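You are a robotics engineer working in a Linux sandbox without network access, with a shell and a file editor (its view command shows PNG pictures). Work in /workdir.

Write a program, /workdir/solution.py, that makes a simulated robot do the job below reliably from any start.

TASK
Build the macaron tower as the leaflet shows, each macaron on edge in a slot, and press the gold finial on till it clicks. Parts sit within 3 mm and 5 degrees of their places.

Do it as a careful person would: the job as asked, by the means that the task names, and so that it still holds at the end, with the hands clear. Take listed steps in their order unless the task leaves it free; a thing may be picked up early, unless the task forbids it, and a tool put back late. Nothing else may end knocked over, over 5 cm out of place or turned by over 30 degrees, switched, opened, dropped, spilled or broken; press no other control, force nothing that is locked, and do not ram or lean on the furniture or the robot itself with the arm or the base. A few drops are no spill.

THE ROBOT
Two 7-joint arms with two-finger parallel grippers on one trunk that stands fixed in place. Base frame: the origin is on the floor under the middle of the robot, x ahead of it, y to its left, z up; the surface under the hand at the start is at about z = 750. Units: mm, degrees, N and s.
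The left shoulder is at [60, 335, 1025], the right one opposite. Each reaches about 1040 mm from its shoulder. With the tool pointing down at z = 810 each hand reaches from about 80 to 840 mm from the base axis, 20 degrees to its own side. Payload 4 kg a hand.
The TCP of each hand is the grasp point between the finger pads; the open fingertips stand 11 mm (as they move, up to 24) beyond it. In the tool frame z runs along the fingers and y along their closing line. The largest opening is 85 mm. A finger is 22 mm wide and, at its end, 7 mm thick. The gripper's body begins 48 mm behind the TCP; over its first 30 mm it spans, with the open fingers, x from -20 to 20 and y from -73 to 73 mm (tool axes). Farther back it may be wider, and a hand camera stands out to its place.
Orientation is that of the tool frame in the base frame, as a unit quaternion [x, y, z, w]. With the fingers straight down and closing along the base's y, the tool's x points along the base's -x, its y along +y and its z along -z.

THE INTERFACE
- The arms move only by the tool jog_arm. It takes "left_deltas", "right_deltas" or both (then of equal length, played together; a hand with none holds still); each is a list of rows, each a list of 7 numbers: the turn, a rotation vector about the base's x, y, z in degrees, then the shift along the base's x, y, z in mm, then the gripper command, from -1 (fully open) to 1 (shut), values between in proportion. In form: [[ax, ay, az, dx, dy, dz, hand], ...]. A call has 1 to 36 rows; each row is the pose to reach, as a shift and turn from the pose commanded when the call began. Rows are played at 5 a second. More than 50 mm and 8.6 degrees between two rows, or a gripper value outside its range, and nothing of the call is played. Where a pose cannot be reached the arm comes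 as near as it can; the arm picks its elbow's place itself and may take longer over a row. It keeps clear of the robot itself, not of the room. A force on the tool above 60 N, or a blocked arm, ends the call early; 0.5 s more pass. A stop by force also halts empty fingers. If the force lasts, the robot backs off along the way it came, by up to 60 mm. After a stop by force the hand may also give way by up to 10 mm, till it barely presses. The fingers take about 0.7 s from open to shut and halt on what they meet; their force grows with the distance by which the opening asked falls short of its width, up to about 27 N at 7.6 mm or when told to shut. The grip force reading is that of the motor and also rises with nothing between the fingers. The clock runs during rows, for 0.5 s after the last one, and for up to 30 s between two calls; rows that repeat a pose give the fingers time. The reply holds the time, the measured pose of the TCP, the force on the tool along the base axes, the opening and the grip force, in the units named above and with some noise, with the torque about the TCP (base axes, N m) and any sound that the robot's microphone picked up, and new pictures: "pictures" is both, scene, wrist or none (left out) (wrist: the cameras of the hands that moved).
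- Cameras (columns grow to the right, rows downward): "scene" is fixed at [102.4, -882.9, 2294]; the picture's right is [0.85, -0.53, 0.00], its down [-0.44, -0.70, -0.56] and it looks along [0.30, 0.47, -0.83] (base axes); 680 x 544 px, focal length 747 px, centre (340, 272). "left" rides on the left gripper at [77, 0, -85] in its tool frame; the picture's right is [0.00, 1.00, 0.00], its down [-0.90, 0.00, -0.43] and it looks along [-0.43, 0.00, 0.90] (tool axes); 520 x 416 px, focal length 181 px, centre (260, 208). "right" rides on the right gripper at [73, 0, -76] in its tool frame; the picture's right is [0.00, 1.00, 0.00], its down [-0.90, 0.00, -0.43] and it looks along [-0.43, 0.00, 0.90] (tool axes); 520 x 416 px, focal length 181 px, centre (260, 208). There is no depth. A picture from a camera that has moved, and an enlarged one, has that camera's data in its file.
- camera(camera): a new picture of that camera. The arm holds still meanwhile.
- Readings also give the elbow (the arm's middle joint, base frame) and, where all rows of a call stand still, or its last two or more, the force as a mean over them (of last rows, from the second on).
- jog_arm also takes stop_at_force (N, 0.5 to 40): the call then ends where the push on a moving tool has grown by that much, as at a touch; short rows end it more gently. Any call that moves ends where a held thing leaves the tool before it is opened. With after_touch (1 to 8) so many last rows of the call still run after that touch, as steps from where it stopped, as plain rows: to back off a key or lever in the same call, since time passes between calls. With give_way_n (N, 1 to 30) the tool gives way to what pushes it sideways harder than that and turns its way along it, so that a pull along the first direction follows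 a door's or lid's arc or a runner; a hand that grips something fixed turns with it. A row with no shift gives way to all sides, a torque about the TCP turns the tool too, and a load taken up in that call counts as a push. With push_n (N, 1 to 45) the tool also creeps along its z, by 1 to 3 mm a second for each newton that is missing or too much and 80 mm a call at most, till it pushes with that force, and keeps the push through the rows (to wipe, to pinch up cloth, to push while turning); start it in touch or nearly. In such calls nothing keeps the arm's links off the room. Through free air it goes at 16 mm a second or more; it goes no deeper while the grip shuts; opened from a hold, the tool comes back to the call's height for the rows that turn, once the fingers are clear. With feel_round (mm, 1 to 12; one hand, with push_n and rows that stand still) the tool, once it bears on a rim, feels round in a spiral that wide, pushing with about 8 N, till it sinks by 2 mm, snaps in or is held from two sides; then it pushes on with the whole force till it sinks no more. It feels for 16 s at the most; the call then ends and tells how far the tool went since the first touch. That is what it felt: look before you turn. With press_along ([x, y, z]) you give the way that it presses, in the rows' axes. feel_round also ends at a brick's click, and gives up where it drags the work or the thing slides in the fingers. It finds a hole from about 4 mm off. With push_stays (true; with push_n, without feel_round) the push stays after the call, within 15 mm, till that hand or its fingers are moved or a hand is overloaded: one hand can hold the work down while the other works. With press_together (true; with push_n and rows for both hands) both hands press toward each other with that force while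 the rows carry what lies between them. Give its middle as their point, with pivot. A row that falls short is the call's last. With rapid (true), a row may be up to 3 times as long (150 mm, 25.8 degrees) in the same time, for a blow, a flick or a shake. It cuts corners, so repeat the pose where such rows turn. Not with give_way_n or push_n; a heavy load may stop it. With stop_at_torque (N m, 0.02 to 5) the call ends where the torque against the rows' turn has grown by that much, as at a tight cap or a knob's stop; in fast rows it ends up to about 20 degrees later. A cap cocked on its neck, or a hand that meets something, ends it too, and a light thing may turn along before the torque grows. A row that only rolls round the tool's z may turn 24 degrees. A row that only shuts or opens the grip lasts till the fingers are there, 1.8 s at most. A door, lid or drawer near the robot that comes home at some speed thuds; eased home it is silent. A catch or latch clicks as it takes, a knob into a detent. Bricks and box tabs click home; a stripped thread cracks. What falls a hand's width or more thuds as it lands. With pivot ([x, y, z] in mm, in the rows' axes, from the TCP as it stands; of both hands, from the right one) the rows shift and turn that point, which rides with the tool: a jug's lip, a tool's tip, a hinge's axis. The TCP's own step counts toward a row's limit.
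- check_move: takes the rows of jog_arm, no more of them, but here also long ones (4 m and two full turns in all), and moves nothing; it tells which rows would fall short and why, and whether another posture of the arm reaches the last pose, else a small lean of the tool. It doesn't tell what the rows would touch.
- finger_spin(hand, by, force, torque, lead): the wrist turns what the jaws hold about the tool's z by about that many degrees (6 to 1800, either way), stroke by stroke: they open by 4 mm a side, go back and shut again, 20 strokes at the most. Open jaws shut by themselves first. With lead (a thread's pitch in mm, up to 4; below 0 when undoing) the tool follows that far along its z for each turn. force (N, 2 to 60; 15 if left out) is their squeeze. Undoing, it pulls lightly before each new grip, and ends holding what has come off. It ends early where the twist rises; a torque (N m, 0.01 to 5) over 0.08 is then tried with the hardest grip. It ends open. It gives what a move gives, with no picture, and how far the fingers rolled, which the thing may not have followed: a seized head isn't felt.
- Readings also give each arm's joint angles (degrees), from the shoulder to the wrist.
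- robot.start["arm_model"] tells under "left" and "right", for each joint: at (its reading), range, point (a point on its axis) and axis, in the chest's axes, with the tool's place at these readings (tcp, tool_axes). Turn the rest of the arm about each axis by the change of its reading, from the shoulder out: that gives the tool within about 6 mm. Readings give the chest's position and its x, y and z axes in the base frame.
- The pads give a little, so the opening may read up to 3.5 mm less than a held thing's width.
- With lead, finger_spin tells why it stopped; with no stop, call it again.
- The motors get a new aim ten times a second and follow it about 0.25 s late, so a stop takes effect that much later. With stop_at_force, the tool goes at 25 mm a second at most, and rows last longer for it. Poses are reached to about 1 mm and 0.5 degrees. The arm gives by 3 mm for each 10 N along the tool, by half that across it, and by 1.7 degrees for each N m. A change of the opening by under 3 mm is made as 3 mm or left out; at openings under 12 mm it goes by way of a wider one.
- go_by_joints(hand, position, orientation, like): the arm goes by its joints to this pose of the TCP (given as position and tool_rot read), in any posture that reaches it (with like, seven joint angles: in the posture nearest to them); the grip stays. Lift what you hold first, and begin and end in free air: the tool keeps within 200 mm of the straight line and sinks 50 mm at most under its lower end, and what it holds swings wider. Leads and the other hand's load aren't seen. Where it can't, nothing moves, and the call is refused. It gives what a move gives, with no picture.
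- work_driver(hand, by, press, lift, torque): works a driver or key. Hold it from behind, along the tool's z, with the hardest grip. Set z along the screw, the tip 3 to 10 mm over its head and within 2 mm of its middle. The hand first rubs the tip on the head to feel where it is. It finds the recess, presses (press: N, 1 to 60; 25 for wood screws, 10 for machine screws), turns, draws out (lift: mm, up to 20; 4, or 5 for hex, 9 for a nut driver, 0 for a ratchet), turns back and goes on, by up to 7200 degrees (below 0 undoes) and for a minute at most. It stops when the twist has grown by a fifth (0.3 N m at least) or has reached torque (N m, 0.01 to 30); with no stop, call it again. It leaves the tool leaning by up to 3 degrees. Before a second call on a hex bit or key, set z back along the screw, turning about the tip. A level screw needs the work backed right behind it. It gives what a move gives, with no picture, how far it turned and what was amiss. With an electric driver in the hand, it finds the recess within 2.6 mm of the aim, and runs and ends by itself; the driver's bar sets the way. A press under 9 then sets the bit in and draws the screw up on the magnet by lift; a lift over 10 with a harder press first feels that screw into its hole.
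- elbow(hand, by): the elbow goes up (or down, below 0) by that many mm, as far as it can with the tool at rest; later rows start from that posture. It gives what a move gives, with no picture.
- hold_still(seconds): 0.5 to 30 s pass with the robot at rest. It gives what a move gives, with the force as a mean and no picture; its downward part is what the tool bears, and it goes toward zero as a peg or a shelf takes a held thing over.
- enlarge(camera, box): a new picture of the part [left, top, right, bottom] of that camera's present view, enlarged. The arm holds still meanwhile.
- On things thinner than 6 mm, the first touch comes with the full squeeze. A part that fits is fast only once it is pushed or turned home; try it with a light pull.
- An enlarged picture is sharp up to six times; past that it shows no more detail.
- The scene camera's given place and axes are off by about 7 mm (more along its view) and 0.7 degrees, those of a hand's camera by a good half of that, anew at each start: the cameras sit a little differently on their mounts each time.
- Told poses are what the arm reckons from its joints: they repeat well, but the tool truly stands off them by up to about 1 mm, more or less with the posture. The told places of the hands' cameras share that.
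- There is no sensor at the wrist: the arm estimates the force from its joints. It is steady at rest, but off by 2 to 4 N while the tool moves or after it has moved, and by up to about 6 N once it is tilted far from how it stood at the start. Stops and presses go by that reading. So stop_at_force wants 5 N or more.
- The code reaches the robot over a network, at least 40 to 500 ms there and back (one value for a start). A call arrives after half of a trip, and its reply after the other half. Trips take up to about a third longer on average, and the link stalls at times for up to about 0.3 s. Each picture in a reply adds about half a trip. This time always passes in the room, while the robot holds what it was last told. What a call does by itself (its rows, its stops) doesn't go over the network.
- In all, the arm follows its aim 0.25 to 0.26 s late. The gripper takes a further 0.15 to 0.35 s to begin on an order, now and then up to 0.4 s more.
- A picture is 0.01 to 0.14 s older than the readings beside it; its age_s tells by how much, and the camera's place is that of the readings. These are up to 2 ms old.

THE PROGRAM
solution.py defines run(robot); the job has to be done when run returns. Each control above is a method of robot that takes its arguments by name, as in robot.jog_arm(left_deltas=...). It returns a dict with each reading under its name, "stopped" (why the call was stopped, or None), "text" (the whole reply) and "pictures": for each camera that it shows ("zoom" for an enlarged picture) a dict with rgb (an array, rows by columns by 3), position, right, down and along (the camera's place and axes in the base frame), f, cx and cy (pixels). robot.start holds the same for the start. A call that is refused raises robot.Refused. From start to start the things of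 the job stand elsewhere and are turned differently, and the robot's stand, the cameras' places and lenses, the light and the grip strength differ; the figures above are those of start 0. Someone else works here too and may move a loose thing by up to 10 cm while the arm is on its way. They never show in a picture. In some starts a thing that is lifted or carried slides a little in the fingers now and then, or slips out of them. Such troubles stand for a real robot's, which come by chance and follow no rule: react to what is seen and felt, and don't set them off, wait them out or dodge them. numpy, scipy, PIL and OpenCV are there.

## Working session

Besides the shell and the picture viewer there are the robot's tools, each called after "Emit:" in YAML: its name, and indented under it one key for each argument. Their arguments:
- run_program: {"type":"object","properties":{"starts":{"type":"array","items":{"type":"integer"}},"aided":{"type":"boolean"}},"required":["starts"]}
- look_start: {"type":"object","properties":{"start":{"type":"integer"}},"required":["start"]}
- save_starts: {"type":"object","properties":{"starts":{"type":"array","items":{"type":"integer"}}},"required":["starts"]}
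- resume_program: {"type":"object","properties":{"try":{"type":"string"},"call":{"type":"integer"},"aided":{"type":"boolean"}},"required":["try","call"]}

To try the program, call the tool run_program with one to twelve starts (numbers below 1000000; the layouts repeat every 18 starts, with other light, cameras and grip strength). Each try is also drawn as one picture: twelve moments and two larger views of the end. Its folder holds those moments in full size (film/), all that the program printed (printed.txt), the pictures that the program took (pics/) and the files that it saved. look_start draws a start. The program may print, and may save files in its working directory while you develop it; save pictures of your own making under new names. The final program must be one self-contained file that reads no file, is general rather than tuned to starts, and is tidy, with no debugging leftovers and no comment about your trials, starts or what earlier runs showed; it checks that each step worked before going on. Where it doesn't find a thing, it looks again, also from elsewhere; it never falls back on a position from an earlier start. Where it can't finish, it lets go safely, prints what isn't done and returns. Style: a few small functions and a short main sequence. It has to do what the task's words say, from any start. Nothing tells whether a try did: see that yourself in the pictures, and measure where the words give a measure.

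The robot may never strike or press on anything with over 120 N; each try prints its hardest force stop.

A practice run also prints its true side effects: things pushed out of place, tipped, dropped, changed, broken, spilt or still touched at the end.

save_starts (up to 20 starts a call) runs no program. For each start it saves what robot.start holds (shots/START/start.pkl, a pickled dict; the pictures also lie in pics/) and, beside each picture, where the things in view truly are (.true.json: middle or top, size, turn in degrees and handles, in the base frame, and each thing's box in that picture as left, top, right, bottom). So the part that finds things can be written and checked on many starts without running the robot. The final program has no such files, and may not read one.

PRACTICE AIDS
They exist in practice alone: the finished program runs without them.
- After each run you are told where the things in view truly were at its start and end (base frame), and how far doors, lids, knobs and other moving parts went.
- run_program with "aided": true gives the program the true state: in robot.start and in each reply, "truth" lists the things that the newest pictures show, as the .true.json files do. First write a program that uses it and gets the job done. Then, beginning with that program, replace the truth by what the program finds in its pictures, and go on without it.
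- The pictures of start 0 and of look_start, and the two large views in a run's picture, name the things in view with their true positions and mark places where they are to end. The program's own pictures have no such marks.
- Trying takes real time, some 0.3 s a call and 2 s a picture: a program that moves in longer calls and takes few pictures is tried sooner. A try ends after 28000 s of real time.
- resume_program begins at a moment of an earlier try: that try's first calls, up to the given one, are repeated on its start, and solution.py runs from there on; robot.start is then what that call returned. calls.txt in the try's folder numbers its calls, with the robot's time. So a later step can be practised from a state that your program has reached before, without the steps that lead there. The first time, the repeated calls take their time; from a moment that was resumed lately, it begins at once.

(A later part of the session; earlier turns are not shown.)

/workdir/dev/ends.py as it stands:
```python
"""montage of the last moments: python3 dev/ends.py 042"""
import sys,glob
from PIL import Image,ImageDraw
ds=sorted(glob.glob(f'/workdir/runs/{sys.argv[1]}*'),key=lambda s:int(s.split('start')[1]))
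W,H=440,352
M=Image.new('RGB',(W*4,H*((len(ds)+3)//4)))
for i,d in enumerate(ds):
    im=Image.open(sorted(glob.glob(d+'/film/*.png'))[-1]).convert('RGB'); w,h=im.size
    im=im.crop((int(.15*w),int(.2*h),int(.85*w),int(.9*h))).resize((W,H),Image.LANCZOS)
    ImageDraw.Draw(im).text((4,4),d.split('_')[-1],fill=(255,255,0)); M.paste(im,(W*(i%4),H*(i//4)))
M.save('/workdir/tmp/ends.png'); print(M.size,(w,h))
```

Emit:
run_program:
  starts: [984,985,986,987,988,989,990,991,992,993,994,995]

```text
start 984: the program ran to its end; ended at 1382 s after 862 calls; force stops 0; side effects: none; picture: runs/081_start984/film.png
truly, at the start (base frame, mm): tower base middle [662.0, -8.0, 773.0], turned 102.0 degrees; tower column middle [707.0, 394.0, 776.0], turned -32.0 degrees; large tier middle [858.0, 271.0, 768.0], turned -84.0 degrees; tower column middle [599.0, -386.0, 776.0], turned 95.0 degrees; small tier middle [853.0, -297.0, 768.0], turned -86.0 degrees; purple macaron middle [627.0, 272.0, 780.0], turned 2.0 degrees; purple macaron middle [612.0, -234.0, 780.0], turned -1.0 degrees; purple macaron middle [706.0, 160.0, 780.0], turned 2.0 degrees; purple macaron middle [687.0, -177.0, 780.0], turned -1.0 degrees; purple macaron middle [632.0, 157.0, 780.0], turned 2.0 degrees; teal macaron middle [686.0, -235.0, 780.0], turned -1.0 degrees; teal macaron middle [629.0, 215.0, 780.0], turned 2.0 degrees; teal macaron middle [701.0, 276.0, 780.0], turned 2.0 degrees; teal macaron middle [612.0, -292.0, 780.0], turned -1.0 degrees; white macaron middle [613.0, -176.0, 780.0], turned -1.0 degrees; white macaron middle [703.0, 218.0, 780.0], turned 2.0 degrees
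truly, at the end (base frame, mm): tower base middle [662.0, -8.0, 773.0], turned 102.0 degrees; large tier middle [662.0, -7.0, 842.0], turned -114.0 degrees; small tier middle [663.0, -8.0, 906.0], turned -113.0 degrees; purple macaron middle [598.0, 21.0, 784.0], turned -24.0 degrees; purple macaron middle [616.0, -60.0, 784.0], turned 48.0 degrees; purple macaron middle [668.0, 61.0, 784.0], turned -96.0 degrees; purple macaron middle [729.0, 7.0, 784.0], turned 12.0 degrees; purple macaron middle [697.0, -67.0, 784.0], turned -60.0 degrees; teal macaron middle [684.0, 40.0, 848.0], turned 66.0 degrees; teal macaron middle [614.0, 14.0, 848.0], turned -24.0 degrees; teal macaron middle [711.0, -28.0, 848.0], turned -24.0 degrees; teal macaron middle [641.0, -56.0, 848.0], turned 66.0 degrees; white macaron middle [667.0, -49.0, 912.0], turned 97.0 degrees; white macaron middle [627.0, 7.0, 912.0], turned -23.0 degrees; white macaron middle [694.0, 15.0, 912.0], turned 37.0 degrees; tower finial middle [663.0, -8.0, 941.0], turned 100.0 degrees
The tower is built.

start 985: the program ran to its end; ended at 1207 s after 1055 calls; force stops 0; side effects: none; picture: runs/081_start985/film.png
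truly, at the start (base frame, mm): tower base middle [723.0, 44.0, 773.0], turned -94.0 degrees; large tier middle [769.0, 264.0, 768.0], turned -73.0 degrees; tower column middle [456.0, -285.0, 776.0], turned -122.0 degrees; small tier middle [800.0, -151.0, 768.0], turned 173.0 degrees; purple macaron middle [498.0, 237.0, 780.0], turned -5.0 degrees; purple macaron middle [604.0, -193.0, 780.0], turned 3.0 degrees; purple macaron middle [562.0, 115.0, 780.0], turned -5.0 degrees; purple macaron middle [675.0, -132.0, 780.0], turned 3.0 degrees; purple macaron middle [489.0, 121.0, 780.0], turned -5.0 degrees; teal macaron middle [678.0, -190.0, 780.0], turned 3.0 degrees; teal macaron middle [494.0, 179.0, 780.0], turned -5.0 degrees; teal macaron middle [572.0, 230.0, 780.0], turned -5.0 degrees; teal macaron middle [607.0, -251.0, 780.0], turned 3.0 degrees; white macaron middle [601.0, -136.0, 780.0], turned 3.0 degrees; white macaron middle [567.0, 173.0, 780.0], turned -5.0 degrees; white macaron middle [681.0, -248.0, 780.0], turned 3.0 degrees
truly, at the end (base frame, mm): tower base middle [723.0, 44.0, 773.0], turned -94.0 degrees; large tier middle [723.0, 44.0, 842.0], turned -93.0 degrees; tower column middle [724.0, 44.0, 874.0], turned 162.0 degrees; small tier middle [724.0, 45.0, 906.0], turned 146.0 degrees; purple macaron middle [706.0, 113.0, 784.0], turned -76.0 degrees; purple macaron middle [696.0, -22.0, 784.0], turned 68.0 degrees; purple macaron middle [655.0, 48.0, 784.0], turned -3.0 degrees; purple macaron middle [776.0, 0.0, 784.0], turned -40.0 degrees; teal macaron middle [720.0, -9.0, 848.0], turned 87.0 degrees; teal macaron middle [726.0, 100.0, 848.0], turned 88.0 degrees; teal macaron middle [776.0, 41.0, 848.0], turned -3.0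 degrees; teal macaron middle [668.0, 48.0, 848.0], turned -3.0 degrees; white macaron middle [747.0, 79.0, 912.0], turned 56.0 degrees; white macaron middle [742.0, 9.0, 912.0], turned -64.0 degrees; white macaron middle [684.0, 47.0, 912.0], turned -4.0 degrees; tower finial middle [724.0, 45.0, 941.0], turned -146.0 degrees
Trying again: the fingers missed the large tier.
Trying again: the column is not where it was.
The tower is built.

start 986: the program ran to its end; ended at 1356 s after 898 calls; force stops 0; side effects: none; picture: runs/081_start986/film.png
truly, at the start (base frame, mm): tower base middle [689.0, 98.0, 773.0], turned -92.0 degrees; tower column middle [466.0, 397.0, 776.0], turned -176.0 degrees; large tier middle [795.0, 369.0, 768.0], turned -93.0 degrees; tower column middle [809.0, -107.0, 776.0], turned 68.0 degrees; small tier middle [859.0, -227.0, 768.0], turned 166.0 degrees; purple macaron middle [550.0, 361.0, 780.0], turned 0.0 degrees; purple macaron middle [545.0, -119.0, 780.0], turned -33.0 degrees; purple macaron middle [623.0, 244.0, 780.0], turned 0.0 degrees; purple macaron middle [639.0, -111.0, 780.0], turned -33.0 degrees; purple macaron middle [549.0, 245.0, 780.0], turned 0.0 degrees; teal macaron middle [607.0, -159.0, 780.0], turned -33.0 degrees; teal macaron middle [549.0, 303.0, 780.0], turned 0.0 degrees; teal macaron middle [624.0, 360.0, 780.0], turned 0.0 degrees; teal macaron middle [513.0, -167.0, 780.0], turned -33.0 degrees; white macaron middle [577.0, -70.0, 780.0], turned -33.0 degrees; white macaron middle [623.0, 302.0, 780.0], turned 0.0 degrees
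truly, at the end (base frame, mm): tower base middle [689.0, 98.0, 773.0], turned -92.0 degrees; large tier middle [690.0, 99.0, 842.0], turned -91.0 degrees; small tier middle [690.0, 99.0, 906.0], turned 150.0 degrees; purple macaron middle [669.0, 164.0, 784.0], turned -74.0 degrees; purple macaron middle [745.0, 138.0, 784.0], turned 35.0 degrees; purple macaron middle [620.0, 101.0, 784.0], turned -2.0 degrees; teal macaron middle [691.0, 151.0, 848.0], turned -91.0 degrees; teal macaron middle [634.0, 100.0, 848.0], turned -1.0 degrees; white macaron middle [709.0, 66.0, 912.0], turned -60.0 degrees; white macaron middle [651.0, 100.0, 912.0], turned 0.0 degrees; white macaron middle [711.0, 135.0, 912.0], turned 59.0 degrees; tower finial middle [690.0, 99.0, 941.0], turned 27.0 degrees; macaron rack middle [586.0, 303.0, 763.0], turned -91.0 degrees; macaron rack middle [576.0, -139.0, 763.0], turned -123.0 degrees
Trying again: the fingers missed the finial.
The tower is built.

start 987: the program ran to its end; ended at 984 s after 852 calls; force stops 0; side effects: none; picture: runs/081_start987/film.png
truly, at the start (base frame, mm): tower base middle [604.0, -4.0, 773.0], turned -89.0 degrees; tower column middle [627.0, 381.0, 776.0], turned 87.0 degrees; large tier middle [779.0, 303.0, 768.0], turned -4.0 degrees; tower column middle [679.0, -404.0, 776.0], turned 68.0 degrees; small tier middle [823.0, -389.0, 768.0], turned -87.0 degrees; purple macaron middle [518.0, 301.0, 780.0], turned -11.0 degrees; purple macaron middle [495.0, -233.0, 780.0], turned -4.0 degrees; purple macaron middle [569.0, 173.0, 780.0], turned -11.0 degrees; purple macaron middle [573.0, -181.0, 780.0], turned -4.0 degrees; purple macaron middle [497.0, 187.0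, 780.0], turned -11.0 degrees; teal macaron middle [569.0, -239.0, 780.0], turned -4.0 degrees; teal macaron middle [507.0, 244.0, 780.0], turned -11.0 degrees; teal macaron middle [591.0, 287.0, 780.0], turned -11.0 degrees; teal macaron middle [491.0, -291.0, 780.0], turned -4.0 degrees; white macaron middle [499.0, -175.0, 780.0], turned -4.0 degrees; white macaron middle [580.0, 230.0, 780.0], turned -11.0 degrees
truly, at the end (base frame, mm): tower base middle [604.0, -4.0, 773.0], turned -89.0 degrees; tower column middle [604.0, -4.0, 874.0], turned 30.0 degrees; large tier middle [604.0, -4.0, 842.0], turned -88.0 degrees; tower column middle [604.0, -4.0, 810.0], turned 120.0 degrees; small tier middle [604.0, -4.0, 906.0], turned -88.0 degrees; purple macaron middle [533.0, -4.0, 784.0], turned 0.0 degrees; purple macaron middle [582.0, -71.0, 784.0], turned 72.0 degrees; purple macaron middle [661.0, 38.0, 784.0], turned 37.0 degrees; purple macaron middle [662.0, -45.0, 784.0], turned -37.0 degrees; teal macaron middle [659.0, -3.0, 848.0], turned 2.0 degrees; teal macaron middle [550.0, -5.0, 848.0], turned 1.0 degrees; teal macaron middle [602.0, 48.0, 848.0], turned -88.0 degrees; teal macaron middle [605.0, -57.0, 848.0], turned 92.0 degrees; white macaron middle [566.0, -6.0, 912.0], turned 2.0 degrees; white macaron middle [627.0, -38.0, 912.0], turned -59.0 degrees; white macaron middle [623.0, 32.0, 912.0], turned 62.0 degrees
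The tower is built.

start 988: the program ran to its end; ended at 983 s after 829 calls; force stops 0; side effects: none; picture: runs/081_start988/film.png
truly, at the start (base frame, mm): tower base middle [634.0, 98.0, 773.0], turned -179.0 degrees; tower column middle [549.0, 517.0, 776.0], turned -121.0 degrees; large tier middle [796.0, 486.0, 768.0], turned 113.0 degrees; tower column middle [554.0, -343.0, 776.0], turned -42.0 degrees; small tier middle [787.0, -286.0, 768.0], turned -176.0 degrees; purple macaron middle [504.0, 390.0, 780.0], turned 2.0 degrees; purple macaron middle [577.0, -154.0, 780.0], turned -12.0 degrees; purple macaron middle [583.0, 277.0, 780.0], turned 2.0 degrees; purple macaron middle [661.0, -113.0, 780.0], turned -12.0 degrees; purple macaron middle [509.0, 274.0, 780.0], turned 2.0 degrees; teal macaron middle [649.0, -169.0, 780.0], turned -12.0 degrees; teal macaron middle [507.0, 332.0, 780.0], turned 2.0 degrees; teal macaron middle [578.0, 393.0, 780.0], turned 2.0 degrees; teal macaron middle [565.0, -211.0, 780.0], turned -12.0 degrees; white macaron middle [588.0, -98.0, 780.0], turned -12.0 degrees; white macaron middle [581.0, 335.0, 780.0], turned 2.0 degrees
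truly, at the end (base frame, mm): tower base middle [634.0, 98.0, 773.0], turned -179.0 degrees; large tier middle [634.0, 98.0, 842.0], turned 73.0 degrees; small tier middle [634.0, 99.0, 906.0], turned -106.0 degrees; purple macaron middle [676.0, 41.0, 784.0], turned -53.0 degrees; purple macaron middle [568.0, 119.0, 784.0], turned -18.0 degrees; purple macaron middle [633.0, 169.0, 784.0], turned -88.0 degrees; purple macaron middle [595.0, 42.0, 784.0], turned 55.0 degrees; purple macaron middle [702.0, 121.0, 784.0], turned 19.0 degrees; teal macaron middle [650.0, 150.0, 848.0], turned 73.0 degrees; teal macaron middle [583.0, 113.0, 848.0], turned -17.0 degrees; teal macaron middle [686.0, 81.0, 848.0], turned -17.0 degrees; teal macaron middle [618.0, 45.0, 848.0], turned 73.0 degrees; white macaron middle [644.0, 58.0, 912.0], turned -76.0 degrees; white macaron middle [596.0, 109.0, 912.0], turned -16.0 degrees; white macaron middle [662.0, 126.0, 912.0], turned 44.0 degrees; tower finial middle [634.0, 99.0, 941.0], turned 93.0 degrees
The tower is built.

start 989: the program ran to its end; ended at 981 s after 848 calls; force stops 0; side effects: none; picture: runs/081_start989/film.png
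truly, at the start (base frame, mm): tower base middle [620.0, -69.0, 773.0], turned -97.0 degrees; tower column middle [611.0, 333.0, 776.0], turned -94.0 degrees; large tier middle [747.0, 226.0, 768.0], turned -92.0 degrees; tower column middle [515.0, -443.0, 776.0], turned 3.0 degrees; small tier middle [777.0, -396.0, 768.0], turned -124.0 degrees; purple macaron middle [470.0, 195.0, 780.0], turned 28.0 degrees; purple macaron middle [487.0, -299.0, 780.0], turned -1.0 degrees; purple macaron middle [590.0, 127.0, 780.0], turned 28.0 degrees; purple macaron middle [561.0, -242.0, 780.0], turned -1.0 degrees; purple macaron middle [524.0, 93.0, 780.0], turned 28.0 degrees; teal macaron middle [561.0, -300.0, 780.0], turned -1.0 degrees; teal macaron middle [497.0, 144.0, 780.0], turned 28.0 degrees; teal macaron middle [535.0, 230.0, 780.0], turned 28.0 degrees; teal macaron middle [486.0, -357.0, 780.0], turned -1.0 degrees; white macaron middle [487.0, -241.0, 780.0], turned -1.0 degrees; white macaron middle [562.0, 179.0, 780.0], turned 28.0 degrees
truly, at the end (base frame, mm): tower base middle [620.0, -69.0, 773.0], turned -97.0 degrees; tower column middle [620.0, -69.0, 874.0], turned -162.0 degrees; large tier middle [620.0, -69.0, 842.0], turned -96.0 degrees; small tier middle [621.0, -69.0, 906.0], turned -96.0 degrees; purple macaron middle [550.0, -61.0, 784.0], turned -7.0 degrees; purple macaron middle [672.0, -118.0, 784.0], turned -43.0 degrees; purple macaron middle [606.0, -2.0, 784.0], turned -79.0 degrees; purple macaron middle [682.0, -35.0, 784.0], turned 29.0 degrees; purple macaron middle [591.0, -132.0, 784.0], turned 65.0 degrees; teal macaron middle [615.0, -123.0, 848.0], turned 85.0 degrees; teal macaron middle [625.0, -17.0,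 848.0], turned -96.0 degrees; teal macaron middle [567.0, -65.0, 848.0], turned -6.0 degrees; teal macaron middle [675.0, -75.0, 848.0], turned -5.0 degrees; white macaron middle [582.0, -64.0, 912.0], turned -6.0 degrees; white macaron middle [636.0, -105.0, 912.0], turned -65.0 degrees; white macaron middle [645.0, -36.0, 912.0], turned 55.0 degrees
The tower is built.

start 990: the program ran to its end; ended at 1001 s after 824 calls; force stops 0; side effects: none; picture: runs/081_start990/film.png
truly, at the start (base frame, mm): tower base middle [640.0, -13.0, 773.0], turned -80.0 degrees; tower column middle [435.0, 233.0, 776.0], turned -134.0 degrees; large tier middle [768.0, 252.0, 768.0], turned -90.0 degrees; tower column middle [521.0, -397.0, 776.0], turned -154.0 degrees; small tier middle [753.0, -338.0, 768.0], turned -76.0 degrees; purple macaron middle [559.0, 274.0, 780.0], turned 3.0 degrees; purple macaron middle [483.0, -258.0, 780.0], turned 11.0 degrees; purple macaron middle [639.0, 162.0, 780.0], turned 3.0 degrees; purple macaron middle [545.0, -187.0, 780.0], turned 11.0 degrees; purple macaron middle [565.0, 158.0, 780.0], turned 3.0 degrees; teal macaron middle [556.0, -244.0, 780.0], turned 11.0 degrees; teal macaron middle [562.0, 216.0, 780.0], turned 3.0 degrees; teal macaron middle [633.0, 278.0, 780.0], turned 3.0 degrees; teal macaron middle [494.0, -315.0, 780.0], turned 11.0 degrees; white macaron middle [473.0, -201.0, 780.0], turned 11.0 degrees; white macaron middle [636.0, 220.0, 780.0], turned 3.0 degrees
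truly, at the end (base frame, mm): tower base middle [640.0, -13.0, 773.0], turned -80.0 degrees; large tier middle [640.0, -14.0, 842.0], turned -80.0 degrees; small tier middle [641.0, -14.0, 906.0], turned -79.0 degrees; purple macaron middle [608.0, 48.0, 784.0], turned -62.0 degrees; purple macaron middle [687.0, 36.0, 784.0], turned 46.0 degrees; purple macaron middle [570.0, -25.0, 784.0], turned 10.0 degrees; teal macaron middle [588.0, -24.0, 848.0], turned 11.0 degrees; teal macaron middle [631.0, 39.0, 848.0], turned -80.0 degrees; white macaron middle [654.0, 23.0, 912.0], turned 71.0 degrees; white macaron middle [668.0, -45.0, 912.0], turned -49.0 degrees; white macaron middle [602.0, -21.0, 912.0], turned 11.0 degrees; tower finial middle [641.0, -14.0, 941.0], turned -106.0 degrees; macaron rack middle [520.0, -251.0, 763.0], turned -79.0 degrees; macaron rack middle [599.0, 218.0, 763.0], turned -87.0 degrees
The tower is built.

start 991: the program ran to its end; ended at 1254 s after 815 calls; force stops 0; side effects: none; picture: runs/081_start991/film.png
truly, at the start (base frame, mm): tower base middle [510.0, -61.0, 773.0], turned -98.0 degrees; tower column middle [471.0, 127.0, 776.0], turned -66.0 degrees; large tier middle [834.0, 288.0, 768.0], turned 123.0 degrees; tower column middle [409.0, -442.0, 776.0], turned 105.0 degrees; small tier middle [745.0, -240.0, 768.0], turned 100.0 degrees; purple macaron middle [551.0, 210.0, 780.0], turned 9.0 degrees; purple macaron middle [481.0, -307.0, 780.0], turned 20.0 degrees; purple macaron middle [641.0, 107.0, 780.0], turned 9.0 degrees; purple macaron middle [531.0, -227.0, 780.0], turned 20.0 degrees; purple macaron middle [568.0, 95.0, 780.0], turned 9.0 degrees; teal macaron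 middle [550.0, -281.0, 780.0], turned 20.0 degrees; teal macaron middle [560.0, 153.0, 780.0], turned 9.0 degrees; teal macaron middle [501.0, -361.0, 780.0], turned 20.0 degrees; white macaron middle [461.0, -252.0, 780.0], turned 20.0 degrees; white macaron middle [633.0, 164.0, 780.0], turned 9.0 degrees; white macaron middle [570.0, -336.0, 780.0], turned 20.0 degrees
truly, at the end (base frame, mm): tower base middle [510.0, -61.0, 773.0], turned -98.0 degrees; large tier middle [511.0, -62.0, 842.0], turned -8.0 degrees; small tier middle [511.0, -61.0, 906.0], turned 141.0 degrees; purple macaron middle [478.0, -125.0, 784.0], turned 64.0 degrees; purple macaron middle [559.0, -108.0, 784.0], turned -43.0 degrees; purple macaron middle [439.0, -51.0, 784.0], turned -8.0 degrees; teal macaron middle [503.0, -116.0, 848.0], turned 82.0 degrees; teal macaron middle [456.0, -54.0, 848.0], turned -8.0 degrees; teal macaron middle [564.0, -70.0, 848.0], turned -8.0 degrees; white macaron middle [470.0, -56.0, 912.0], turned -9.0 degrees; white macaron middle [527.0, -100.0, 912.0], turned -69.0 degrees; white macaron middle [536.0, -31.0, 912.0], turned 52.0 degrees; tower finial middle [511.0, -61.0, 941.0], turned -73.0 degrees; macaron rack middle [516.0, -294.0, 763.0], turned -70.0 degrees; macaron rack middle [596.0, 158.0, 763.0], turned -81.0 degrees
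The tower is built.

start 992: the program ran to its end; ended at 1175 s after 985 calls; force stops 0; side effects: none; picture: runs/081_start992/film.png
truly, at the start (base frame, mm): tower base middle [690.0, 49.0, 773.0], turned -176.0 degrees; tower column middle [523.0, 388.0, 776.0], turned 75.0 degrees; large tier middle [833.0, 389.0, 768.0], turned 18.0 degrees; tower column middle [402.0, -264.0, 776.0], turned -7.0 degrees; small tier middle [854.0, -261.0, 768.0], turned 154.0 degrees; purple macaron middle [553.0, 318.0, 780.0], turned 0.0 degrees; purple macaron middle [557.0, -190.0, 780.0], turned -33.0 degrees; purple macaron middle [627.0, 202.0, 780.0], turned 0.0 degrees; purple macaron middle [650.0, -181.0, 780.0], turned -33.0 degrees; purple macaron middle [553.0, 202.0, 780.0], turned 0.0 degrees; teal macaron middle [619.0, -229.0, 780.0], turned -33.0 degrees; teal macaron middle [553.0, 260.0, 780.0], turned 0.0 degrees; teal macaron middle [627.0, 318.0, 780.0], turned 0.0 degrees; teal macaron middle [525.0, -238.0, 780.0], turned -33.0 degrees; white macaron middle [588.0, -141.0, 780.0], turned -33.0 degrees; white macaron middle [627.0, 260.0, 780.0], turned 0.0 degrees
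truly, at the end (base frame, mm): tower base middle [690.0, 49.0, 773.0], turned -176.0 degrees; large tier middle [691.0, 49.0, 842.0], turned -15.0 degrees; small tier middle [691.0, 49.0, 906.0], turned 137.0 degrees; purple macaron middle [734.0, -4.0, 784.0], turned -51.0 degrees; purple macaron middle [653.0, -9.0, 784.0], turned 58.0 degrees; purple macaron middle [622.0, 67.0, 784.0], turned -15.0 degrees; teal macaron middle [741.0, 35.0, 848.0], turned -16.0 degrees; white macaron middle [718.0, 78.0, 912.0], turned 48.0 degrees; white macaron middle [703.0, 12.0, 912.0], turned -73.0 degrees; white macaron middle [651.0, 58.0, 912.0], turned -13.0 degrees; tower finial middle [691.0, 49.0, 941.0], turned -102.0 degrees; macaron rack middle [590.0, 260.0, 763.0], turned -90.0 degrees; macaron rack middle [587.0, -210.0, 763.0], turned -122.0 degrees
Trying again: the column slipped out of the fingers.
The tower is built.

start 993: the program ran to its end; ended at 1093 s after 860 calls; force stops 0; side effects: none; picture: runs/081_start993/film.png
truly, at the start (base frame, mm): tower base middle [625.0, -61.0, 773.0], turned 93.0 degrees; tower column middle [508.0, 101.0, 776.0], turned 44.0 degrees; large tier middle [876.0, 292.0, 768.0], turned -11.0 degrees; tower column middle [502.0, -448.0, 776.0], turned -142.0 degrees; small tier middle [684.0, -271.0, 768.0], turned 75.0 degrees; purple macaron middle [598.0, 213.0, 780.0], turned -3.0 degrees; purple macaron middle [456.0, -290.0, 780.0], turned 4.0 degrees; purple macaron middle [667.0, 93.0, 780.0], turned -3.0 degrees; purple macaron middle [526.0, -227.0, 780.0], turned 4.0 degrees; purple macaron middle [593.0, 97.0, 780.0], turned -3.0 degrees; teal macaron middle [530.0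, -285.0, 780.0], turned 4.0 degrees; teal macaron middle [595.0, 155.0, 780.0], turned -3.0 degrees; teal macaron middle [672.0, 209.0, 780.0], turned -3.0 degrees; teal macaron middle [461.0, -348.0, 780.0], turned 4.0 degrees; white macaron middle [452.0, -232.0, 780.0], turned 4.0 degrees; white macaron middle [669.0, 151.0, 780.0], turned -3.0 degrees
truly, at the end (base frame, mm): tower base middle [625.0, -61.0, 773.0], turned 93.0 degrees; large tier middle [624.0, -61.0, 842.0], turned -31.0 degrees; tower column middle [624.0, -61.0, 810.0], turned -163.0 degrees; small tier middle [625.0, -62.0, 906.0], turned 117.0 degrees; purple macaron middle [566.0, -23.0, 784.0], turned -33.0 degrees; purple macaron middle [649.0, -125.0, 784.0], turned -69.0 degrees; purple macaron middle [571.0, -106.0, 784.0], turned 40.0 degrees; teal macaron middle [597.0, -107.0, 848.0], turned 59.0 degrees; teal macaron middle [670.0, -90.0, 848.0], turned -31.0 degrees; teal macaron middle [578.0, -34.0, 848.0], turned -31.0 degrees; white macaron middle [659.0, -45.0, 912.0], turned 27.0 degrees; white macaron middle [592.0, -41.0, 912.0], turned -33.0 degrees; white macaron middle [623.0, -101.0, 912.0], turned 89.0 degrees; tower finial middle [625.0, -62.0, 941.0], turned -12.0 degrees; macaron rack middle [493.0, -287.0, 763.0], turned -86.0 degrees
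The tower is built.

start 994: the program ran to its end; ended at 1293 s after 840 calls; force stops 0; side effects: none; picture: runs/081_start994/film.png
truly, at the start (base frame, mm): tower base middle [574.0, -3.0, 773.0], turned -100.0 degrees; tower column middle [739.0, 282.0, 776.0], turned -176.0 degrees; large tier middle [815.0, 93.0, 768.0], turned -79.0 degrees; tower column middle [676.0, -419.0, 776.0], turned 96.0 degrees; small tier middle [798.0, -327.0, 768.0], turned -75.0 degrees; purple macaron middle [594.0, 298.0, 780.0], turned -7.0 degrees; purple macaron middle [566.0, -221.0, 780.0], turned -2.0 degrees; purple macaron middle [653.0, 174.0, 780.0], turned -7.0 degrees; purple macaron middle [642.0, -165.0, 780.0], turned -2.0 degrees; purple macaron middle [580.0, 183.0, 780.0], turned -7.0 degrees; teal macaron middle [640.0, -223.0, 780.0], turned -2.0 degrees; teal macaron middle [587.0, 241.0, 780.0], turned -7.0 degrees; teal macaron middle [668.0, 289.0, 780.0], turned -7.0 degrees; teal macaron middle [564.0, -278.0, 780.0], turned -2.0 degrees; white macaron middle [568.0, -163.0, 780.0], turned -2.0 degrees; white macaron middle [660.0, 231.0, 780.0], turned -7.0 degrees
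truly, at the end (base frame, mm): tower base middle [574.0, -3.0, 773.0], turned -100.0 degrees; large tier middle [574.0, -4.0, 842.0], turned -102.0 degrees; small tier middle [575.0, -3.0, 906.0], turned 19.0 degrees; purple macaron middle [566.0, 65.0, 784.0], turned -82.0 degrees; purple macaron middle [541.0, -64.0, 784.0], turned 62.0 degrees; purple macaron middle [638.0, 28.0, 784.0], turned 26.0 degrees; purple macaron middle [622.0, -53.0, 784.0], turned -47.0 degrees; purple macaron middle [505.0, 9.0, 784.0], turned -10.0 degrees; teal macaron middle [628.0, -16.0, 848.0], turned -13.0 degrees; teal macaron middle [522.0, 7.0, 848.0], turned -12.0 degrees; teal macaron middle [586.0, 47.0, 848.0], turned -103.0 degrees; teal macaron middle [563.0, -55.0, 848.0], turned 78.0 degrees; white macaron middle [536.0, 4.0, 912.0], turned -11.0 degrees; white macaron middle [588.0, -42.0, 912.0], turned -71.0 degrees; white macaron middle [601.0, 29.0, 912.0], turned 50.0 degrees; tower finial middle [575.0, -3.0, 941.0], turned 25.0 degrees
The tower is built.

start 995: the program ran to its end; ended at 1335 s after 1036 calls; force stops 0; side effects: none; picture: runs/081_start995/film.png
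truly, at the start (base frame, mm): tower base middle [649.0, 1.0, 773.0], turned -86.0 degrees; tower column middle [478.0, 116.0, 776.0], turned 92.0 degrees; large tier middle [807.0, 357.0, 768.0], turned 156.0 degrees; tower column middle [727.0, -179.0, 776.0], turned -166.0 degrees; small tier middle [774.0, -359.0, 768.0], turned 1.0 degrees; purple macaron middle [569.0, 291.0, 780.0], turned -10.0 degrees; purple macaron middle [464.0, -243.0, 780.0], turned 18.0 degrees; purple macaron middle [621.0, 163.0, 780.0], turned -10.0 degrees; purple macaron middle [516.0, -165.0, 780.0], turned 18.0 degrees; purple macaron middle [548.0, 176.0, 780.0], turned -10.0 degrees; teal macaron middle [534.0, -221.0, 780.0], turned 18.0 degrees; teal macaron middle [558.0, 234.0, 780.0], turned -10.0 degrees; teal macaron middle [642.0, 277.0, 780.0], turned -10.0 degrees; teal macaron middle [481.0, -298.0, 780.0], turned 18.0 degrees; white macaron middle [446.0, -188.0, 780.0], turned 18.0 degrees; white macaron middle [631.0, 220.0, 780.0], turned -10.0 degrees
truly, at the end (base frame, mm): tower base middle [649.0, 1.0, 773.0], turned -86.0 degrees; large tier middle [649.0, 0.0, 842.0], turned 95.0 degrees; small tier middle [650.0, 0.0, 906.0], turned 34.0 degrees; purple macaron middle [707.0, -37.0, 784.0], turned -32.0 degrees; purple macaron middle [702.0, 44.0, 784.0], turned 40.0 degrees; purple macaron middle [623.0, 66.0, 784.0], turned -68.0 degrees; purple macaron middle [633.0, -66.0, 784.0], turned 76.0 degrees; purple macaron middle [579.0, -4.0, 784.0], turned 5.0 degrees; teal macaron middle [645.0, 55.0, 848.0], turned -85.0 degrees; teal macaron middle [597.0, -5.0, 848.0], turned 5.0 degrees; teal macaron middle [655.0, -53.0, 848.0], turned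 95.0 degrees; white macaron middle [609.0, -2.0, 912.0], turned 4.0 degrees; white macaron middle [673.0, -32.0, 912.0], turned -56.0 degrees; white macaron middle [667.0, 36.0, 912.0], turned 64.0 degrees; tower finial middle [650.0, 0.0, 941.0], turned 3.0 degrees; macaron rack middle [499.0, -232.0, 763.0], turned -72.0 degrees
Trying again: the column slipped out of the fingers.
Trying again: the small tier slipped out of the fingers.
The tower is built.
```

```bash
cd /workdir && cmp solution.py tmp/final_v32.py && echo same && grep -c -E 'truth|pickle|_log' solution.py; python3 dev/ends.py 081; ls tmp/ends.png; cat tmp/m80.py; ls
```

```text
same
0
(1760, 1056) (640, 400)
tmp/ends.png
import numpy as np
R={972:((554,-3,-82),(554,-4,-171),(555,-3,-83),0,[(543,-72,81),(484,-14,8),(616,-36,-29)],[(562,-56,99),(500,-11,8)],[(569,33,67),(580,-36,-52),(516,-8,8)]),
973:((578,-78,-96),(579,-78,84),(580,-78,145),0,[(508,-70,-6),(550,-143,66),(629,-124,-42)],[(574,-132,84),(525,-73,-6),(634,-83,-5)],[(604,-44,55),(597,-113,-65),(540,-75,-5)]),
974:((690,49,-176),(690,50,-14),(691,50,135),0,[(685,118,-86),(652,-11,58),(622,66,-15),(755,74,22),(734,-4,-50)],[(704,103,76),(639,62,-14),(743,37,-14),(677,-4,76)],[(719,77,46),(701,12,-75)]),
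975:((625,-61,93),(625,-61,-123),(625,-60,116),0,[(565,-23,-32),(651,-125,-69),(570,-105,39)],[(595,-106,57),(669,-90,-34),(581,-33,-33)],[(660,-43,25),(591,-37,-34),(622,-99,86)]),
976:((574,-3,-100),(575,-3,-100),(576,-3,20),0,[(566,66,-83),(622,-54,-45),(638,28,26),(541,-65,62),(504,10,-10)],[(566,-56,80),(585,49,-100),(521,6,-11)],[(537,3,-10),(590,-42,-70),(603,28,50)]),
977:((649,0,-86),(649,0,94),(650,0,33),0,[(632,-66,76),(707,-37,-32),(579,-3,4)],[(653,-53,94),(597,-5,4),(702,4,4)],[(667,35,63),(671,-33,-57),(611,-2,3)]),
978:((654,44,-91),(654,44,88),(655,45,-88),0,[(632,-21,71),(583,46,-1),(709,2,-37)],[(653,-11,88),(707,43,-2),(601,46,-2)],[(616,43,2),(677,10,-58),(673,79,62)]),
979:((612,-49,-89),(613,-48,-90),(614,-48,-89),0,[(591,16,-71),(667,-7,37),(543,-50,1),(592,-114,72),(669,-88,-35)],[(613,-102,89),(560,-49,0),(614,5,-90),(668,-48,0)],[(575,-49,1),(636,-83,-60),(634,-12,61)]),
980:((701,37,82),(701,37,-61),(702,37,178),0,[(652,85,-44),(732,100,63),(712,-31,100),(640,5,27),(769,26,-8)],[(748,62,27),(727,-9,-61),(676,83,-61),(655,12,29)],[(735,16,-32),(704,78,-92)]),
981:((595,-15,88),(595,-16,-145),(595,-15,65),0,[(619,50,-111),(537,-53,33),(666,-19,-2),(615,-83,105),(540,28,-37)],[(551,-46,33),(625,-60,-55),(565,27,-55),(641,15,34)],[(632,-33,-25),(591,23,-85),(561,-38,35)]),
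982:((722,45,-94),(722,45,-93),(722,45,-95),0,[(653,50,-3),(695,-21,68),(776,0,-39),(782,83,33),(704,114,-76)],[(666,47,-3),(725,100,87),(776,42,-2),(720,-8,87)],[(745,79,55),(738,9,-64),(681,49,-5)]),
983:((696,36,-92),(696,35,-92),(697,35,28),0,[(626,38,-1),(754,76,33),(750,-7,-38),(672,-28,70),(677,102,-74)],[(695,-20,88),(698,91,-92),(641,37,-2)],[(656,37,-2),(715,0,-61),(717,68,58)])}
s=open('/workdir/tmp/m42.py').read(); exec(s[s.index('w=lambda'):])
dev
pics
runs
shots
solution.py
src
start0
tmp
```

View /workdir/tmp/ends.png

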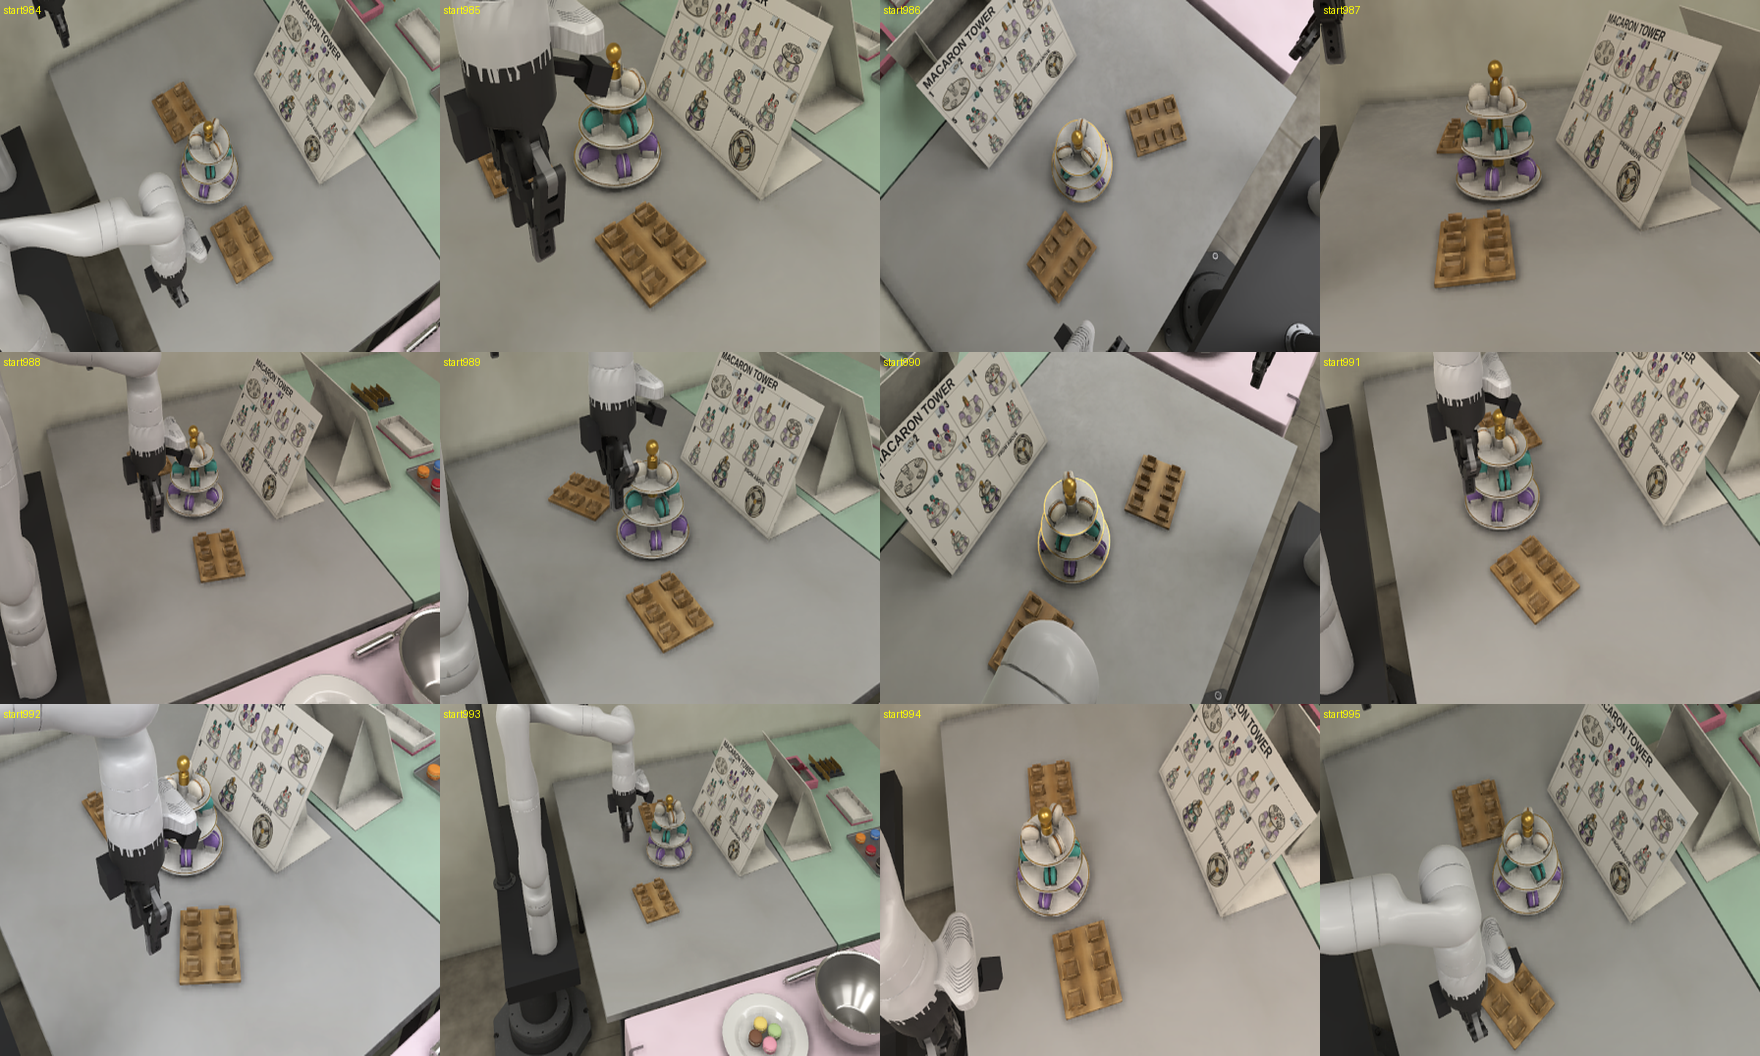

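```bash
cd /workdir && cat tmp/m42.py | tail -30; python3 tmp/m80.py; ls runs | tail -5; ls runs/*081* | head -20; ls runs/081*/start984 2>/dev/null | head; ls dev
```

```text
import numpy as np
# base, large, small, finial, purple, teal, white : x,y,turn (from the end lists of run 042)
R={100:((722,45,-94),(723,45,-93),(723,45,-92),(723,45),[(775,1,-39),(697,-18,68),(704,112,-76),(782,84,32),(653,50,-3)],[(667,48,-3),(726,99,87),(719,-9,87)],[(744,81,57),(741,11,-62),(682,47,-2)]),
101:((696,36,-92),(697,36,-90),(697,37,29),None,[(627,39,-2),(672,-28,70),(750,-5,-38),(754,75,33),(677,102,-74)],[(696,-19,89),(749,37,0),(698,92,-91),(641,36,0)],[(656,37,-1),(716,3,-61),(718,70,59)]),
102:((662,-8,102),(662,-8,-113),(663,-8,-114),(663,-8),[(598,20,-24),(615,-60,48),(696,-67,-60)],[(641,-56,67),(613,12,-23),(710,-29,-23)],[(668,-49,-84),(627,7,-23),(694,15,36)]),
103:((723,44,-94),(724,43,-94),(725,43,147),(725,43),[(707,111,-76),(784,82,32),(654,48,-4)],[(669,48,-4),(728,98,86)],[(684,46,-3),(744,7,-63),(747,79,57)]),
104:((689,98,-92),(689,98,-92),(690,98,148),(690,98),[(619,100,-1),(746,137,34),(743,56,-38),(664,31,70),(670,165,-74)],[(687,43,87),(742,95,-2),(691,151,-92),(634,101,-2)],[(707,64,-62),(651,100,-2),(711,132,57)]),
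105:((604,-4,-89),(604,-4,-89),(605,-4,-90),(605,-4),[(581,63,-72),(584,-71,74),(534,-5,1)],[(603,48,-89),(550,-5,0),(605,-57,91)],[(624,29,60),(626,-40,-60),(566,-4,0)]),
106:((634,98,-179),(635,98,73),(636,98,-108),(636,98),[(677,41,-53),(594,42,55),(702,121,18),(569,119,-17),(633,169,-89)],[(620,48,73),(688,83,-17),(582,115,-17),(650,149,73)],[(644,61,-78),(597,110,-17),(665,124,43)]),
107:((620,-69,-97),(621,-70,-97),(622,-69,-96),(622,-69),[(607,-2,-79),(551,-60,-7),(682,-35,29),(590,-133,65)],[(627,-17,-97),(568,-64,-7),(675,-76,-6)],[(646,-36,53),(637,-105,-66),(581,-65,-5)]),
108:((640,-13,-80),(640,-14,-80),(641,-14,-79),(641,-14),[(570,-26,10),(629,-82,82),(607,48,-62)],[(650,-66,100),(588,-24,10),(631,38,-79)],[(655,25,71),(667,-45,-49),(603,-21,11)]),
109:((510,-61,-98),(511,-61,-8),(511,-61,142),(511,-61),[(571,-29,28),(480,-125,65),(439,-52,-7),(560,-107,-44),(498,7,-80)],[(503,-116,82),(456,-54,-7),(518,-9,-98),(564,-69,-8)],[(536,-28,52),(526,-97,-68),(471,-55,-8)]),
110:((690,49,-176),(690,48,-15),(690,48,138),None,[(735,-5,-51),(653,-9,58),(623,66,-14),(754,75,21),(685,118,-87)],[(704,102,75),(639,61,-15),(741,35,-15),(678,-3,75)],[(717,78,47),(702,11,-72)]),
111:((625,-61,93),(625,-61,-122),(626,-62,117),(626,-62),[(565,-24,-33),(693,-57,3),(650,-125,-69),(570,-107,40),(642,5,-105)],[(654,-17,58),(581,-33,-32),(671,-89,-33),(597,-106,58)],[(660,-44,27),(594,-41,-33),(624,-101,87)])}
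w=lambda a,m:(a+m/2)%m-m/2
for s,(B,L,S,F,P,T,W) in R.items():
    d=[];a=[];db=[]
    front=min((B[2]-90+72*k for k in range(5)),key=lambda t:np.cos(np.radians(t)))
    for pl,ms,n,r in((B,P,5,70),(L,T,4,54),(S,W,3,40)):
        for x,y,t in ms:
            for store,c,y0 in((d,pl,pl[2]-90),(db,B,front)):
                k=round(w(np.degrees(np.arctan2(y-pl[1],x-pl[0]))-y0,360)/(360/n)); an=y0+k*360/n
                store.append(np.hypot(x-c[0]-r*np.cos(np.radians(an)),y-c[1]-r*np.sin(np.radians(an))))
            a.append(abs(w(t-an,180)))
    print(s,'macaron vs own slot %.1f  vs base %.1f  turn %.0f'%(max(d),max(db),max(a)),'| tiers off axis',[round(np.hypot(p[0]-B[0],p[1]-B[1]),1) for p in(L,S)],'turn',w(L[2]-90-front,90),w(S[2]-90-front,120))
972 macaron vs own slot 1.8  vs base 2.0  turn 1 | tiers off axis [np.float64(1.0), np.float64(1.0)] turn 1.0 -1.0
973 macaron vs own slot 1.6  vs base 3.1  turn 1 | tiers off axis [np.float64(1.0), np.float64(2.0)] turn 0.0 1.0
974 macaron vs own slot 1.8  vs base 1.9  turn 1 | tiers off axis [np.float64(1.0), np.float64(1.4)] turn 0.0 -1.0
975 macaron vs own slot 1.9  vs base 2.3  turn 2 | tiers off axis [np.float64(0.0), np.float64(1.0)] turn 0.0 -1.0
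976 macaron vs own slot 1.8  vs base 3.3  turn 1 | tiers off axis [np.float64(1.0), np.float64(2.0)] turn 0.0 0.0
977 macaron vs own slot 2.2  vs base 2.2  turn 1 | tiers off axis [np.float64(0.0), np.float64(1.0)] turn 0.0 -1.0
978 macaron vs own slot 1.5  vs base 3.7  turn 3 | tiers off axis [np.float64(0.0), np.float64(1.4)] turn -1.0 3.0
979 macaron vs own slot 2.1  vs base 3.4  turn 2 | tiers off axis [np.float64(1.4), np.float64(2.2)] turn -1.0 0.0
980 macaron vs own slot 1.8  vs base 1.9  turn 1 | tiers off axis [np.float64(0.0), np.float64(1.0)] turn 1.0 0.0
981 macaron vs own slot 1.9  vs base 2.8  turn 1 | tiers off axis [np.float64(1.0), np.float64(0.0)] turn 1.0 1.0
982 macaron vs own slot 2.2  vs base 2.8  turn 2 | tiers off axis [np.float64(0.0), np.float64(0.0)] turn 1.0 -1.0
983 macaron vs own slot 2.0  vs base 2.2  turn 1 | tiers off axis [np.float64(1.0), np.float64(1.4)] turn 0.0 0.0
081_start991
081_start992
081_start993
081_start994
081_start995
runs/081_start984:
calls.txt
film
film.png
pics
printed.txt
solution.py

runs/081_start985:
calls.txt
film
film.png
pics
printed.txt
solution.py

runs/081_start986:
calls.txt
film
film.png
acc.py
ba0.py
build.sh
col0.py
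cover.py
dbg.py
dr.sh
drop.py
drop2.py
ed.py
ends.py
exp_go.py
exp_go2.py
fin.py
full.py
geo1.py
geo2.py
gold.py
gr.py
grips.py
gshow.py
h.py
hooks.py
inhand.py
lg
lib0.py
lib1.py
low.py
mock.py
mockall.sh
plan_all.py
plan_test.py
q.py
resume.py
rp.py
sheet.py
slides.py
sq.py
state.py
sum.py
survey_only.py
t1.py
t2.py
t3.py
tumb.py
wall.py
x1.py
yaw.py
```

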